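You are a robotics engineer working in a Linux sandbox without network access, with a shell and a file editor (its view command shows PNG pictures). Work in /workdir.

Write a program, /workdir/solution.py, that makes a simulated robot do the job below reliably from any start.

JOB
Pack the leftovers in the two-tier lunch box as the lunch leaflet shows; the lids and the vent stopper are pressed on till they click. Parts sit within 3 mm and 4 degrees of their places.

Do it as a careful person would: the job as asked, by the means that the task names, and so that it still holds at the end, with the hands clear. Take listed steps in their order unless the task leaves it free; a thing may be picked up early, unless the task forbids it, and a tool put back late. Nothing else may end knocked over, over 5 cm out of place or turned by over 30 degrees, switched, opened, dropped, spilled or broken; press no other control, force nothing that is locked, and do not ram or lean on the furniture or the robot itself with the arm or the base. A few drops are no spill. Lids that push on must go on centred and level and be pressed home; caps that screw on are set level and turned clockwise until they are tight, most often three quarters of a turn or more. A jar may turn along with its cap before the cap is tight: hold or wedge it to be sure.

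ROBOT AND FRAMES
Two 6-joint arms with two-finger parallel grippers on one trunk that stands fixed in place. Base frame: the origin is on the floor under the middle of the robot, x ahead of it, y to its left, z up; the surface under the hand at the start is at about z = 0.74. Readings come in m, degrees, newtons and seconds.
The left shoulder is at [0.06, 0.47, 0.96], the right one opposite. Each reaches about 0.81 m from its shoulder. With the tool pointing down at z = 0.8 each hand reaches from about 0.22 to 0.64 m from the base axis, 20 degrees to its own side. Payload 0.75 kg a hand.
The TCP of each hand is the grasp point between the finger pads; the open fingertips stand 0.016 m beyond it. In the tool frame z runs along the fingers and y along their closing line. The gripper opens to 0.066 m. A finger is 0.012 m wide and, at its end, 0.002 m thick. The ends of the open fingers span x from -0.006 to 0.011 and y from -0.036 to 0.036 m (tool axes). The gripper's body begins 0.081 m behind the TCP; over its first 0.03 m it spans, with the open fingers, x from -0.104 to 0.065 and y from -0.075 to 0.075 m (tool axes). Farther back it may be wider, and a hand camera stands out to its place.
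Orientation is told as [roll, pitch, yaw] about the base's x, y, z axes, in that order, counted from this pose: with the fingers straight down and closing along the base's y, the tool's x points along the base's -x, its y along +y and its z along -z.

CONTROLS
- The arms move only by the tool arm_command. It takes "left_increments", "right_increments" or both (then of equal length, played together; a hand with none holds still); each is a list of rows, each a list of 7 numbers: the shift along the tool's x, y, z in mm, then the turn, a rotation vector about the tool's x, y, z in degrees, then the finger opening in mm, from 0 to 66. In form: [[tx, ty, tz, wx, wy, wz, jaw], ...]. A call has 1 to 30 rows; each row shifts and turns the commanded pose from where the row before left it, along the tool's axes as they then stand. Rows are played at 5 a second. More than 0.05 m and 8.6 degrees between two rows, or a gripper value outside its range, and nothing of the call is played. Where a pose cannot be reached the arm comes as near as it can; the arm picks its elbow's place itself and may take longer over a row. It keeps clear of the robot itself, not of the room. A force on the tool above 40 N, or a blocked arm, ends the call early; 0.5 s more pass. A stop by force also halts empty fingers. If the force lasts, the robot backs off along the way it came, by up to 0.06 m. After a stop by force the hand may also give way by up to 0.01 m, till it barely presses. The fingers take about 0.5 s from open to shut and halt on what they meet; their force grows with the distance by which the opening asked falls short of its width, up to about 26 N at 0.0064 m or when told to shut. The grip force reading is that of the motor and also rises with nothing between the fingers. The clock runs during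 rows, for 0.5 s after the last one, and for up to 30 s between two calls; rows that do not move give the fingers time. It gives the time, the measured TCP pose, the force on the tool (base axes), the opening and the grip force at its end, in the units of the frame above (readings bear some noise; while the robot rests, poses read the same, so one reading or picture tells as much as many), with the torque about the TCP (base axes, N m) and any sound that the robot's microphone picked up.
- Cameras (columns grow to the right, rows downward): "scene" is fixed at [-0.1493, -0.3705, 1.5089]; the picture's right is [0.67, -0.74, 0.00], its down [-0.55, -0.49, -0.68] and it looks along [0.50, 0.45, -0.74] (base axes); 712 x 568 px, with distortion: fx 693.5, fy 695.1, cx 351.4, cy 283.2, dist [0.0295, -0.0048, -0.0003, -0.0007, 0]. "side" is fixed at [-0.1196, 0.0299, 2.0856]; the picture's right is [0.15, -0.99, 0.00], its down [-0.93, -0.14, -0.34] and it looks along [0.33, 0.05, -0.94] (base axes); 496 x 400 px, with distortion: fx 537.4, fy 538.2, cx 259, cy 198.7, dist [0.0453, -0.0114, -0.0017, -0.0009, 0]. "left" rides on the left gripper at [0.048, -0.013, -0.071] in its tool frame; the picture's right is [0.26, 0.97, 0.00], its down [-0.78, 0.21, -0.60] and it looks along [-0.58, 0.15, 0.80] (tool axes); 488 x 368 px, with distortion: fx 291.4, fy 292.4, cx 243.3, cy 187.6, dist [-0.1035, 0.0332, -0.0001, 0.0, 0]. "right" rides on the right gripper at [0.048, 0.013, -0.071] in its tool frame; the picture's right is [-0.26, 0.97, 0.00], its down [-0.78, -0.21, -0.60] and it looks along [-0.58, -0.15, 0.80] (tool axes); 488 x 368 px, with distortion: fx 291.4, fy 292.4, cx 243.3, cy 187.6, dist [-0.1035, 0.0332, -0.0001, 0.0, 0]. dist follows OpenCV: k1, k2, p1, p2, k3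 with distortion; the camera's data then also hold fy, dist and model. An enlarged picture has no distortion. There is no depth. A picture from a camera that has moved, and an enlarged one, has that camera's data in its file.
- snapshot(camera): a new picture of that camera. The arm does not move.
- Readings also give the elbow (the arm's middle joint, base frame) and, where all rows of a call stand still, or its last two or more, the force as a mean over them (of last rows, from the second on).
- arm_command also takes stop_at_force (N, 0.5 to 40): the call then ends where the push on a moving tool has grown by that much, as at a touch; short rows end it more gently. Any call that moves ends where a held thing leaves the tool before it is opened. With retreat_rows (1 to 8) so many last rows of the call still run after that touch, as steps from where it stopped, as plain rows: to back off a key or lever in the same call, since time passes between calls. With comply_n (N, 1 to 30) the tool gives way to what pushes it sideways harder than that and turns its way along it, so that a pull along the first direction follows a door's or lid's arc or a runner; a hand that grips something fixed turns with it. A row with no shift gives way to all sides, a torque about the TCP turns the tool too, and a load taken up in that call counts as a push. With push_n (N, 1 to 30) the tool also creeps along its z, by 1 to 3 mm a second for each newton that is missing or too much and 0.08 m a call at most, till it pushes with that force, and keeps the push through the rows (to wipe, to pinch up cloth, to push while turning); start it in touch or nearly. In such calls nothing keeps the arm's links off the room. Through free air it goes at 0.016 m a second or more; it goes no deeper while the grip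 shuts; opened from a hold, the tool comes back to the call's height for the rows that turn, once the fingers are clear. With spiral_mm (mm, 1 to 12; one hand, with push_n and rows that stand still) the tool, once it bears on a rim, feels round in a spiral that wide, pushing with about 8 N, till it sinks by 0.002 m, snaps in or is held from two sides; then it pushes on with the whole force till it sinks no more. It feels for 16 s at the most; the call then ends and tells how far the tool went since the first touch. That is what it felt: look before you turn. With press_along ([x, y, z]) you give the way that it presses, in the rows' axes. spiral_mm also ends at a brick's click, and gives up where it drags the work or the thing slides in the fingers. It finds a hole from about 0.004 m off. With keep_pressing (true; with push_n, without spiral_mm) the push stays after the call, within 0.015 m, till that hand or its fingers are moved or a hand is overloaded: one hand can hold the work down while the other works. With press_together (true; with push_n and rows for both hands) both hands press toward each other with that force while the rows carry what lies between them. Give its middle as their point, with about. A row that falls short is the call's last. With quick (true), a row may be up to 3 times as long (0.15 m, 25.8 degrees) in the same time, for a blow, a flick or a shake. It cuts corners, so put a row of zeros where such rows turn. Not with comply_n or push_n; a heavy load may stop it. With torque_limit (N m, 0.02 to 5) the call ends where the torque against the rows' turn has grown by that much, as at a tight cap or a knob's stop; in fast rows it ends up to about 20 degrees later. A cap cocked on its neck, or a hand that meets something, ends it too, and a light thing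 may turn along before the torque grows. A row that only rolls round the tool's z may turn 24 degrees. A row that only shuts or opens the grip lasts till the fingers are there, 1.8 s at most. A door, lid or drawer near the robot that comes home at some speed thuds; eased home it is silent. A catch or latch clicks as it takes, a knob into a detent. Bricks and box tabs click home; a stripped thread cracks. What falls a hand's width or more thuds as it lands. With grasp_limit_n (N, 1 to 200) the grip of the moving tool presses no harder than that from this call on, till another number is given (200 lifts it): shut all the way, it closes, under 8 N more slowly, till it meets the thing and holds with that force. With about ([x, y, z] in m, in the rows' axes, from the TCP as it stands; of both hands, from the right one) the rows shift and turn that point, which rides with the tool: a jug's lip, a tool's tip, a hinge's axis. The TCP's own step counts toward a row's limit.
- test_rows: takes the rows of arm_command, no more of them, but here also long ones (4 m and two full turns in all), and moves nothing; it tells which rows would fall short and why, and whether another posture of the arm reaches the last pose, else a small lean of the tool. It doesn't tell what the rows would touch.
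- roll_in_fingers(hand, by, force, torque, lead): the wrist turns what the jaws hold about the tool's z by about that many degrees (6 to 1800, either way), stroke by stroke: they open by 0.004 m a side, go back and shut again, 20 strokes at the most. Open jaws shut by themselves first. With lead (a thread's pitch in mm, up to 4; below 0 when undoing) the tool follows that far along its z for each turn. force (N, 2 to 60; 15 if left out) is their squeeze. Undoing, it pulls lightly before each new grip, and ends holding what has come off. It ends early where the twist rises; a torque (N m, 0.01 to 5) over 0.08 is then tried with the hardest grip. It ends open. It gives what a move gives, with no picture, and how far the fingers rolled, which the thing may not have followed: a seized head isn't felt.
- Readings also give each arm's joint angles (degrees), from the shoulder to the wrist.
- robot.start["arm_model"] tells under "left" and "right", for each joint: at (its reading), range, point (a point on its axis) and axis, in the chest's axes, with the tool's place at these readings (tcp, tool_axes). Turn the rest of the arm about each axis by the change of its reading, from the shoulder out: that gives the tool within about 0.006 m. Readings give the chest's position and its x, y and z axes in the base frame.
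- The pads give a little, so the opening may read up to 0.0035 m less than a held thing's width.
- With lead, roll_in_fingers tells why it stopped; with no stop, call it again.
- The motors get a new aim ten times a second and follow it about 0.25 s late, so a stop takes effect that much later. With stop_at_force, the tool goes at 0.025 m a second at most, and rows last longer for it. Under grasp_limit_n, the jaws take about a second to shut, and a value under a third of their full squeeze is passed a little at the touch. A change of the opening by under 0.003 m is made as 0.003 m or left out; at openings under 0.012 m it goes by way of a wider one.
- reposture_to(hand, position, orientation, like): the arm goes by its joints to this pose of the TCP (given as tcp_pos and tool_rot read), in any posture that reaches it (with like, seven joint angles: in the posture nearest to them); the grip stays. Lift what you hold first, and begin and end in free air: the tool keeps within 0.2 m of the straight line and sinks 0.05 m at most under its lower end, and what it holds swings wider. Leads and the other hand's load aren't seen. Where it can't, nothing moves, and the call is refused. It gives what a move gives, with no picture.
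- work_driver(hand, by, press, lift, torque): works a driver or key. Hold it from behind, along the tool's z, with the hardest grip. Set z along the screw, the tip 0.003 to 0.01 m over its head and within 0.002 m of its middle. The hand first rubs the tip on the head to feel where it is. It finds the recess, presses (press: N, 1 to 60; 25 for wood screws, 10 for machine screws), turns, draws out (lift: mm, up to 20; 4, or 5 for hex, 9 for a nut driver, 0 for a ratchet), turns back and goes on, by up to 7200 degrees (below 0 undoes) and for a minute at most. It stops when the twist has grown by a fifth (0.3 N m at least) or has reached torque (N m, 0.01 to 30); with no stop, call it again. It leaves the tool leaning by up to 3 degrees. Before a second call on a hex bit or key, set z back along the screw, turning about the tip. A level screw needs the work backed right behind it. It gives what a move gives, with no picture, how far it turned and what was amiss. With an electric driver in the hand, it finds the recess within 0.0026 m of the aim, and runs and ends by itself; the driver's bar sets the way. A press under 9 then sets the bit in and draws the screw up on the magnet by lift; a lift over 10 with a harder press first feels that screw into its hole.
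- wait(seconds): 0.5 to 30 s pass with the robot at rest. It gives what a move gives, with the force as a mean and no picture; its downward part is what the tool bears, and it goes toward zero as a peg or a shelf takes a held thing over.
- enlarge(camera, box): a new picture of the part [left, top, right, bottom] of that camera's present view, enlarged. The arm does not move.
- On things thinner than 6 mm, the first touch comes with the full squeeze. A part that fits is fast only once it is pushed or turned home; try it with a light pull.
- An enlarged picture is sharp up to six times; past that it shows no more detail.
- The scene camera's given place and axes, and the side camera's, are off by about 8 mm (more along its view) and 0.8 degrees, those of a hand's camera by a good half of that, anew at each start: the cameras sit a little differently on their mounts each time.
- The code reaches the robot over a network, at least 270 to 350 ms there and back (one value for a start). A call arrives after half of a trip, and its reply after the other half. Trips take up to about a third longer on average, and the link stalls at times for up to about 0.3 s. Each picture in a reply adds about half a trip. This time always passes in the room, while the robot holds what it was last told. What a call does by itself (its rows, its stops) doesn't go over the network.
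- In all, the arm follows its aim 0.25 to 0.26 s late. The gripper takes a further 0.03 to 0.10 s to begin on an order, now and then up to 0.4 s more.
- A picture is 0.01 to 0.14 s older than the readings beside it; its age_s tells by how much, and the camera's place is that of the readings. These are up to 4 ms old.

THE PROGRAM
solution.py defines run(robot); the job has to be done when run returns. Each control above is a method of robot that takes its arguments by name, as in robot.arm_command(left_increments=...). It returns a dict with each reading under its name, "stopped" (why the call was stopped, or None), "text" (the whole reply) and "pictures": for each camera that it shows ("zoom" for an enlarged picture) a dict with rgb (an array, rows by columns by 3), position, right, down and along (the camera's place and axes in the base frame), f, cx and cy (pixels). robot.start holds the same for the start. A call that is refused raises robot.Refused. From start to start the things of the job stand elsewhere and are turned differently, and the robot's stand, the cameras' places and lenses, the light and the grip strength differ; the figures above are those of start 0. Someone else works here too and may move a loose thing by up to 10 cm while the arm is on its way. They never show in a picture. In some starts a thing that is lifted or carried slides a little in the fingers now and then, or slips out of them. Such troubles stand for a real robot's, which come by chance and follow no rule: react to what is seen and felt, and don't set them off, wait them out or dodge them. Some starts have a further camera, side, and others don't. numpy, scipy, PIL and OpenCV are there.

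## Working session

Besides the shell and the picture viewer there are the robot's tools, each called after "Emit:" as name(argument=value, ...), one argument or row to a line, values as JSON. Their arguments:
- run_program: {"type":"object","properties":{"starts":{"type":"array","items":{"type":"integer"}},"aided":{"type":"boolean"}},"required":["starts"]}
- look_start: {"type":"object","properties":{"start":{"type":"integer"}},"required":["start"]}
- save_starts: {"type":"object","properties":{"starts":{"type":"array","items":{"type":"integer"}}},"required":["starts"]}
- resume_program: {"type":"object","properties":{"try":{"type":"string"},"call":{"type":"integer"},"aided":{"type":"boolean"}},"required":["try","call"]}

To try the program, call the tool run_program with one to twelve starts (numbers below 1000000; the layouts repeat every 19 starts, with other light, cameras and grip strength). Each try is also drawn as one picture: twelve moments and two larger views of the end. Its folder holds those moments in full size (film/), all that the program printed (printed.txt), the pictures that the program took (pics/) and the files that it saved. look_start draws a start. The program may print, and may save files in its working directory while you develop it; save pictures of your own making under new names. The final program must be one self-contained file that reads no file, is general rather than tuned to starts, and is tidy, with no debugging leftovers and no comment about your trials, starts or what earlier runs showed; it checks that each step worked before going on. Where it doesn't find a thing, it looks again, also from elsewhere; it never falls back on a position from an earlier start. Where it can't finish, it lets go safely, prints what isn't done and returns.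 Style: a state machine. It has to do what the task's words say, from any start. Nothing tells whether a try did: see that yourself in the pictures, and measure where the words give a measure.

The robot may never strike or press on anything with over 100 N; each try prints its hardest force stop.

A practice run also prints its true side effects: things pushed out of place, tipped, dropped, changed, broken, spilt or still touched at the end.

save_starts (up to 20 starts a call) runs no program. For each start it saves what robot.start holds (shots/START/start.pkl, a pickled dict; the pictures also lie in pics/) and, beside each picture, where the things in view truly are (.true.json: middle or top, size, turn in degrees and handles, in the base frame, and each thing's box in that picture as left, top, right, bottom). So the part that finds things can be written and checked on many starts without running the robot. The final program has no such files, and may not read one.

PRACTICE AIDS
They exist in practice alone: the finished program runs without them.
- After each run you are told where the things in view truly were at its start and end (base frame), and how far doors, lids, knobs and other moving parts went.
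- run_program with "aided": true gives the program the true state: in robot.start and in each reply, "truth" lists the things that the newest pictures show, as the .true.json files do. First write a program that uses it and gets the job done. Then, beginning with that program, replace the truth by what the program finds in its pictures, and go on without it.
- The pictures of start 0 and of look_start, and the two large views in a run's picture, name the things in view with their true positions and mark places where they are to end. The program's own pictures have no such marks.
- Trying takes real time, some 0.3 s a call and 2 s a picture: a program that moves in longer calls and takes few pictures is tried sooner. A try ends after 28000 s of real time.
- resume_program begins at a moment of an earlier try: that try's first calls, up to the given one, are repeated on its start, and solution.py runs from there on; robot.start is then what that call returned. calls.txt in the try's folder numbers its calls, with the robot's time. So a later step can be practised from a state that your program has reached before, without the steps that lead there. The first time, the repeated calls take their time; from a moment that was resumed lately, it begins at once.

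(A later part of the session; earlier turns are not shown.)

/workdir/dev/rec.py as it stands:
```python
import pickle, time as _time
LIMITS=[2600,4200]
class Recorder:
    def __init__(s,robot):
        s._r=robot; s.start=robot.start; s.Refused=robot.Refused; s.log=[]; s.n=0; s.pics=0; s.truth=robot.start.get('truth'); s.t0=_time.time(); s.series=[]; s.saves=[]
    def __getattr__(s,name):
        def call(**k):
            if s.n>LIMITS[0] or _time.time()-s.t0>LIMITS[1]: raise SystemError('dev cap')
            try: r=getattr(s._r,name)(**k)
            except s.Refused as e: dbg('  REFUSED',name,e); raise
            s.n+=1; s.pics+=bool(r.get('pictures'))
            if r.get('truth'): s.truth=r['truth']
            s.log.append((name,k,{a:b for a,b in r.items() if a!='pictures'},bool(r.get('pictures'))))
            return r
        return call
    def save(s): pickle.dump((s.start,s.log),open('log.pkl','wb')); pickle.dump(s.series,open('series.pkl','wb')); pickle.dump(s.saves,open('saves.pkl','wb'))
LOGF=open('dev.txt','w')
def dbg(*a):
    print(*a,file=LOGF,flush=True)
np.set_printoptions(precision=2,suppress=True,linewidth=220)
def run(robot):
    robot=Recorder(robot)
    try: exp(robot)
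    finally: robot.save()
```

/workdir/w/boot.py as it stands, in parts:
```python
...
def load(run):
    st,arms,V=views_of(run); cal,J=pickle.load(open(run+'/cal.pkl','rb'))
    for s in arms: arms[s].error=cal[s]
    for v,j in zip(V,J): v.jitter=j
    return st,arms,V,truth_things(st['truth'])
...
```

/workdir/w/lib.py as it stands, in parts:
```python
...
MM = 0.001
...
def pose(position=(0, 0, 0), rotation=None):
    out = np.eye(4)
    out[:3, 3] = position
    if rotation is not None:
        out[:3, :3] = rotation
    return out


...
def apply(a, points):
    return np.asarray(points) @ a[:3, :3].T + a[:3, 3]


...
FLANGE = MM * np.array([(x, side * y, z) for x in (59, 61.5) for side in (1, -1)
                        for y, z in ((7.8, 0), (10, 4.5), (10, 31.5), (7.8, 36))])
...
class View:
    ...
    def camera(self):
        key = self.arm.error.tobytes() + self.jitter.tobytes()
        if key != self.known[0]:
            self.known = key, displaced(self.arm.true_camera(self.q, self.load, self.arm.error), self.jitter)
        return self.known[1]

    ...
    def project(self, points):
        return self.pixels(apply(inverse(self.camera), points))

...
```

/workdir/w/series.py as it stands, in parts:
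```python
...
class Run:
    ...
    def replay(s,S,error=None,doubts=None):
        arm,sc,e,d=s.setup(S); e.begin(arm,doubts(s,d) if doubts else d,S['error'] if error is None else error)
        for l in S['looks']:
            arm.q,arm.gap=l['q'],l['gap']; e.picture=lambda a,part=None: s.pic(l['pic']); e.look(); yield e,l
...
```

View /workdir/w/a.png

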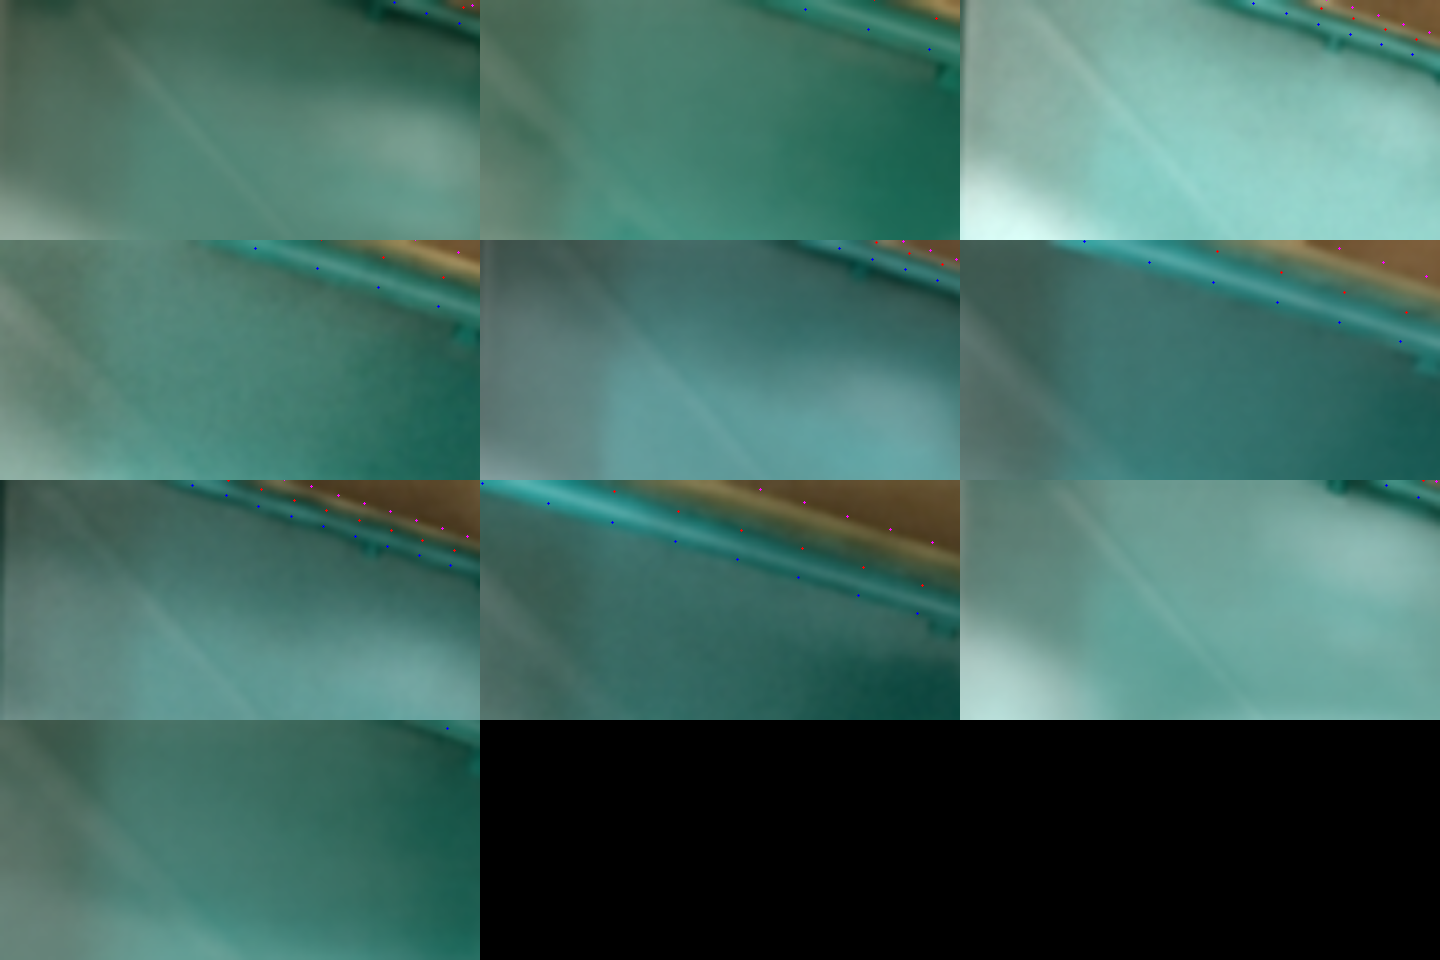

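```bash
cd /workdir && cat > w/t28.py <<'EOF'
from series import *
ims=[]
for run in sys.argv[1:]:
    r=Run(run)
    for S in r.series[2:3]:
        for e,l in r.replay(S): pass
        for v in e.views[-1:]:
            im=(v.rgb[:,:,::-1]**.8*255).astype(np.uint8); b=r.box; t=r.thing
            side=np.sign((v.camera[:3,3]-b.pose[:3,3])@b.pose[:3,1])
            c=v.project(apply(t.pose,np.array([-60,0,20])*MM)); x0,y0=int(c[0]-80),max(0,int(c[1]-50))
            k=4; crop=cv2.resize(im[y0:y0+110,x0:x0+160],None,fx=k,fy=k,interpolation=cv2.INTER_CUBIC)
            def dot(P,col):
                p=(v.project(P)-(x0,y0)+.5)*k-.5; cv2.circle(crop,(int(p[0]),int(p[1])),2,col,-1)
            for z,y,col in ((54,65,(0,0,255)),(54,62.5,(255,0,0))):
                for x in range(-98,99,6): dot(apply(b.pose,np.array([x,side*y,z])*MM),col)
            for p in FLANGE*(-1,1,1): dot(apply(t.pose,p),(0,0,0) if p[0]<-.06 else (255,255,255))
            ims.append(crop); print(run,'cam',v.camera[:3,3]*1e3,'div',t.pose[:3,3]*1e3,'box',b.pose[:3,3]*1e3,[(u['centre'],u['tilt'],u['size']) for u in l['truth'] if u['name']=='divider' and u['centre'][2]>.78])
cv2.imwrite('w/a.png',np.vstack([np.hstack(ims[i:i+2]) for i in range(0,len(ims),2)]))
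EOF
python3 w/t28.py runs/019_start{0,5,6,8}
```

```text
runs/019_start0 cam [297.8  111.51 913.34] div [366.58 127.43 810.38] box [365.97 127.16 740.79] [([0.363, 0.13, 0.827], 1, [0.02, 0.123, 0.036])]
runs/019_start5 cam [331.79 107.8  915.2 ] div [402.38 121.17 810.37] box [403.25 120.47 741.24] [([0.394, 0.121, 0.83], 0, [0.02, 0.123, 0.036])]
runs/019_start6 cam [301.18 120.21 917.11] div [377.16 131.33 807.46] box [376.88 130.41 740.49] [([0.381, 0.131, 0.826], 0, [0.02, 0.123, 0.036])]
runs/019_start8 cam [311.8  114.21 916.64] div [380.01 121.83 809.21] box [380.09 119.94 741.03] [([0.373, 0.122, 0.826], 2, [0.02, 0.123, 0.036])]
```

View /workdir/w/a.png

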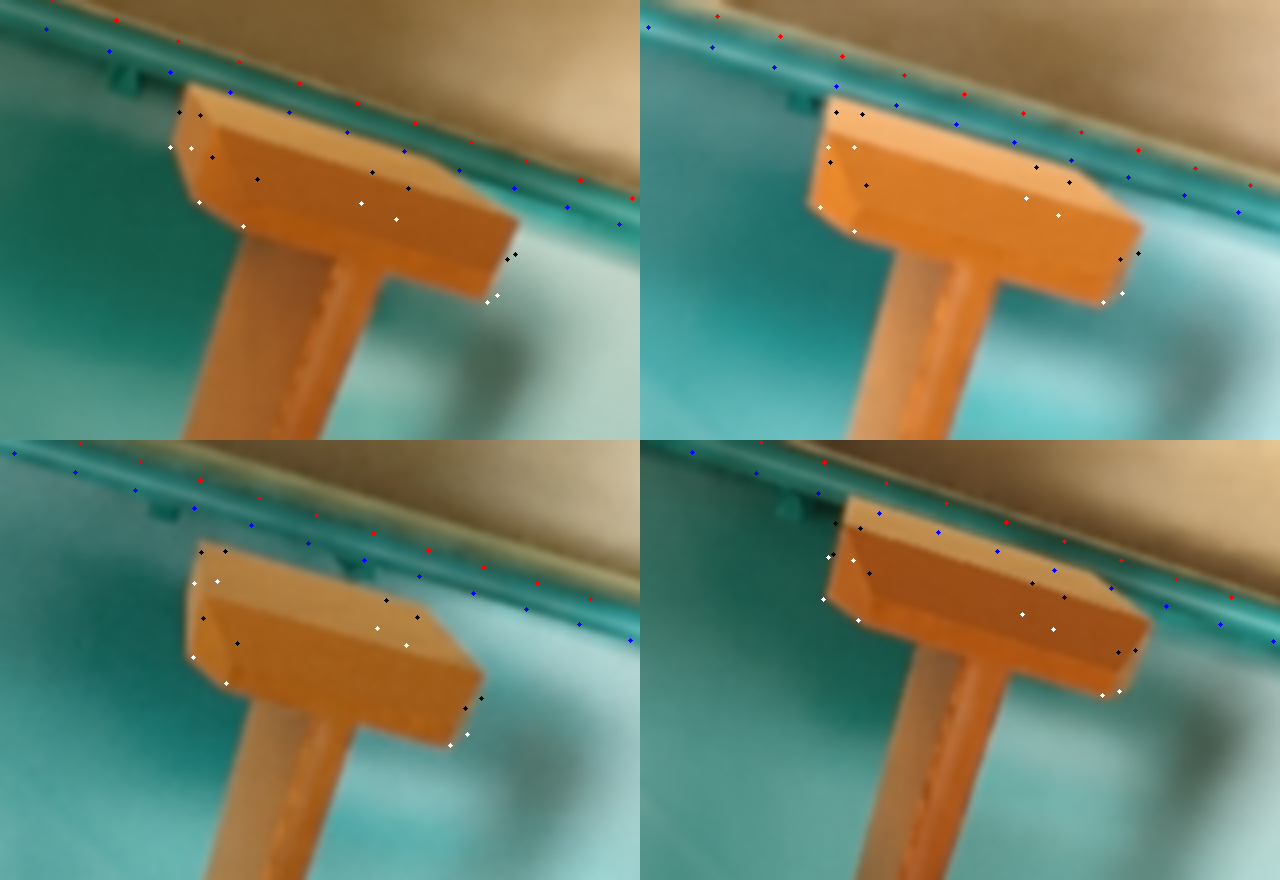

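```bash
cd /workdir && sed -n 393,432p runs/019_start10/dev.txt | grep "^>\|leg" | cut -c1-160; sed -n '1195,1200p' runs/019_start10/calls.txt | cut -c1-300; python3 - <<'EOF'
import pickle,glob,collections,re
c=collections.Counter(); ex={}
for f in glob.glob('/workdir/runs/01[2-9]*/log.pkl'):
    try: st,log=pickle.load(open(f,'rb'))
    except Exception as e: continue
    for n,k,r,p in log:
        if n=='test_rows':
            t=re.sub(r'[-\d.]+','#',r['text'])[:330]; c[t]+=1; ex[t]=(f[14:25],r['text'][:600])
for t,n in c.most_common(8): print(n,ex[t])
EOF
```

```text
> plan rice ball call 983 t=1301
  leg right relay cost 3.2 pick [-0.   -0.   49.25] place [297.42 -30.6  773.  ] [ 0.    0.   58.27] open 56 cpu 3.3
> approach rice ball call 985 t=1307
> grasp rice ball call 990 t=1317
> carry rice ball call 997 t=1328
> set_down rice ball call 1001 t=1337
> release rice ball call 1007 t=1349
> plan rice ball call 1010 t=1353
  leg right relay cost 6.9 pick [ 0.    0.   58.27] place [251.49  44.82 769.  ] [ 0.    0.   73.03] open 56 cpu 22.2
> approach rice ball call 1774 t=1636
> grasp rice ball call 1778 t=1643
> carry rice ball call 1783 t=1650
> set_down rice ball call 1787 t=1659
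> release rice ball call 1796 t=1677
> plan rice ball call 1799 t=1681
  leg right relay cost 6.1 pick [ 0.    0.   73.03] place [297.47 -30.63 773.  ] [ 0.    0.   57.57] open 56 cpu 22.5
1195 1329.4 s test_rows
1196 1329.8 s test_rows
1197 1330.2 s test_rows
1198 1330.5 s test_rows
1199 1330.8 s test_rows
1200 1331.2 s test_rows
153 ('018_start1/', 'every row is in reach')
9 ('017_start16', 'left hand would fall short: row 5, 6, 7 (row 5: the arm would meet the other arm; short by 0.035 m and 3.0 degrees; no clear posture reaches the last pose from here; it does with the tool turned by [-15.0, -3.0, 0.0] degrees about the base axes)')
6 ('017_start16', 'left hand would fall short: row 6, 7 (row 6: the arm would meet the other arm; short by 0.029 m and 6.0 degrees; another posture of the arm reaches the last pose)')
4 ('017_start16', 'left hand would fall short: row 5, 6, 7 (row 5: the arm would meet the other arm; short by 0.014 m and 2.0 degrees; another posture of the arm reaches the last pose)')
4 ('015_start2/', "right hand would fall short: row 12, 13, 14, 15, 16, 17, 18, 19, 20, 21, 22, 23, 24, 25, 26, 27, 28, 29, 30 (row 12: the arm would meet the robot's body; short by 0.005 m and 0.0 degrees; no clear posture reaches the last pose from here)")
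4 ('015_start2/', "right hand would fall short: row 16, 17, 18, 19, 20, 21, 22, 23, 24, 25, 26, 27, 28, 29, 30 (row 16: the arm would meet the robot's body; short by 0.006 m and 0.0 degrees; no clear posture reaches the last pose from here)")
3 ('017_start7/', 'left hand would fall short: row 5, 6 (row 5: the arm would meet the other arm; short by 0.037 m and 7.0 degrees; no clear posture reaches the last pose from here; it does with the tool turned by [-13.0, -6.0, 5.0] degrees about the base axes)')
2 ('019_start0/', "left hand would fall short: row 6 (row 6: the arm would meet the robot's body; short by 0.009 m and 0.0 degrees; no clear posture reaches the last pose from here; it does with the tool turned by [-15.0, 0.0, -3.0] degrees about the base axes)")
```

```bash
cd /workdir && cat w/fing2.py | head -50; ls runs/012_start0/pics runs/010_start0/pics runs/009_start0/pics | head -60; ls runs/019_start10/ov | head -30 | tr '\n' ' '
```

```text
from data import *
def edges(im,f,c,mount,gap):
    g=cv2.GaussianBlur(im.astype(np.float32).max(2),(0,0),.7); m=(g<75).astype(np.uint8)
    n,lab=cv2.connectedComponents(m); out=[]
    cs,_=cv2.findContours(m,cv2.RETR_EXTERNAL,cv2.CHAIN_APPROX_NONE); gx,gy=cv2.Sobel(g,cv2.CV_32F,1,0),cv2.Sobel(g,cv2.CV_32F,0,1)
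    P=np.vstack([k[:,0] for k in cs if len(k)>150]).astype(float); P=P[(P[:,0]>4)&(P[:,0]<483)&(P[:,1]>4)&(P[:,1]<363)]
    N=np.c_[sample(gx,P[None])[0],sample(gy,P[None])[0]]; ok=np.linalg.norm(N,axis=1)>80; P=P[ok]; N=N[ok]/np.linalg.norm(N[ok],axis=1)[:,None]
    t=np.arange(-4,5.1,.5); pr=sample(g,P[:,None]+t[:,None]*N[:,None]); w=np.gradient(pr,axis=1).clip(0)**4; s=(w*t).sum(1)/w.sum(1)
    return (P+s[:,None]*N-c)/f
def shape(p,gap,sg,H=45):
    return MM*np.array([(x,sg*(gap/2+y),16-h) for h in(0,H) for x in(p[0]+p[1]*h,p[2]+p[3]*h) for y in(p[4]+p[5]*h,p[6]+p[7]*h)])
def dist(p,M,gap,E,inside=False):
    D=[];Hh=[]
    for sg in(1,-1):
        L=apply(inverse(M),shape(p,gap,sg)); uv=L[:,:2]/L[:,2:]; h=cv2.convexHull(uv.astype(np.float32),returnPoints=False).ravel(); nx=np.roll(h,-1); e=uv[nx]-uv[h]; n=e[:,::-1]*(1,-1)/np.linalg.norm(e,axis=1)[:,None]
        d=E@n.T-(n*uv[h]).sum(1); k=d.argmax(1); D.append(d.max(1)); u=((E-uv[h][k])*e[k]).sum(1)/(e[k]**2).sum(1); Hh.append((h[k]>3)*(1-u)+(nx[k]>3)*u)
    D=np.array(D); return (D.min(0)*268,np.array(Hh)[D.argmin(0),np.arange(len(E))]) if inside else D.min(0)*268
cams=[]
for run in sorted(glob.glob('runs/008*')):
    st,arms,P=pictures(run); cal=pickle.load(open(run+'/cal.pkl','rb'))
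    for s,a in arms.items():
        pp=[p for p in P if p[0]==s]; full=[p[1] for p in pp if p[3]['box']==[0,0,488,368]]; j=full[0]; obs=[(66,edges(np.max([x['rgb'] for x in full],0),j['f'],(j['cx'],j['cy']),None,66))]
        for p in pp:
            if p[3]['box']!=[0,0,488,368]: j=p[1]; obs.append((p[2][s+'_finger_gap']*1e3,edges(j['rgb'],j['f'],(j['cx'],j['cy']),None,0)))
        cams.append((a.mount,cal[s][10:],obs,1))
fs=[f for f in sorted(glob.glob('runs/007_start5/pics/*.png'))[4:] if 'zoom' in f][5:15]; r=R(); r.start=pickle.load(open('shots/5/start.pkl','rb')); obs=[]
for f,g in zip(fs,np.repeat((66,50,35,20.1,0),2)):
    j=json.load(open(f[:-3]+'json')); obs.append((g,edges(cv2.imread(f),j['f'],(j['cx'],j['cy']),None,g)))
cams.append((Arm(r,'left').mount,np.zeros(6),obs,0))
p=np.array([-5.5,-.2,5.5,.33,0,.08,1.5,.41]); X=np.r_[p,np.concatenate([c[1] for c in cams])*1e3]
for gate in(22,8,3,2):
    sel=[]
    for i,(M,e,obs,k) in enumerate(cams):
        for g,E in obs:
            d,h=dist(X[:8],M@small_pose(X[8+6*i:14+6*i]/1e3),g,E,True); m=(abs(d)<gate)&(h<(.85 if g>30 else .5)); sel.append((i,g,E[m][::2]))
    def F(X):
        r=[dist(X[:8],cams[i][0]@small_pose(X[8+6*i:14+6*i]/1e3),g,E)*.5 for i,g,E in sel]
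        for i,(M,e,obs,k) in enumerate(cams):
            x=X[8+6*i:14+6*i]/1e3; r.append(x/np.r_[.003,.003,.008,.008,.008,.008]*.5)
            if k: d=difference(M@small_pose(e),M@small_pose(x)); r.append(d[[0,2]]/.001*.5)
        return np.concatenate(r)
    o=least_squares(F,X,loss='soft_l1',f_scale=gate/8,max_nfev=25); X=o.x; print(gate,X[:8].round(3).tolist(),np.median(abs(o.fun))*2)
for i,(M,e,obs,k) in enumerate(cams):
    x=X[8+6*i:14+6*i]/1e3; d=difference(M@small_pose(e),M@small_pose(x)); print(x[:3]*1e3,x[3:]/DEG,'vs handeye (tool axes)',d[:3]*1e3,d[3:]/DEG,[np.median(dist(X[:8],M@small_pose(x),g,E)).round(2).item() for j,g,E in sel if j==i])
runs/009_start0/pics:
000_left.json
000_left.png
000_right.json
000_right.png
000_scene.json
000_scene.png
000_side.json
000_side.png

runs/010_start0/pics:
000_left.json
000_left.png
000_right.json
000_right.png
000_scene.json
000_scene.png
000_side.json
000_side.png

runs/012_start0/pics:
000_left.json
000_left.png
000_right.json
000_right.png
000_scene.json
000_scene.png
000_side.json
000_side.png
0039.jpg 0041.jpg 0043.jpg 0045.jpg 0053.jpg 0055.jpg 0073.jpg 0074.jpg 0096.jpg 0098.jpg 0143.jpg 0145.jpg 0148.jpg 0191.jpg 0193.jpg 0203.jpg 0205.jpg 0228.jpg 0230.jpg 0232.jpg 0234.jpg 0243.jpg 0245.jpg 0254.jpg 0256.jpg 0271.jpg 0272.jpg 0274.jpg 0276.jpg 0278.jpg 
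```

```bash
cd /workdir && wc -l src/* && cat build.sh
```

```text
   97 src/10_geometry.py
  282 src/20_arm.py
  178 src/30_shapes.py
  350 src/40_vision.py
   65 src/50_survey.py
  131 src/55_scene.py
  214 src/60_planning.py
   70 src/70_eyes.py
  478 src/80_job.py
 1865 total
#!/bin/bash
cd /workdir; cat src/*.py > w/lib.py
if [ -n "$1" ]; then cat w/lib.py dev/rec.py "$@" > solution.py; else cp w/lib.py solution.py; fi
python3 -m py_compile solution.py
```

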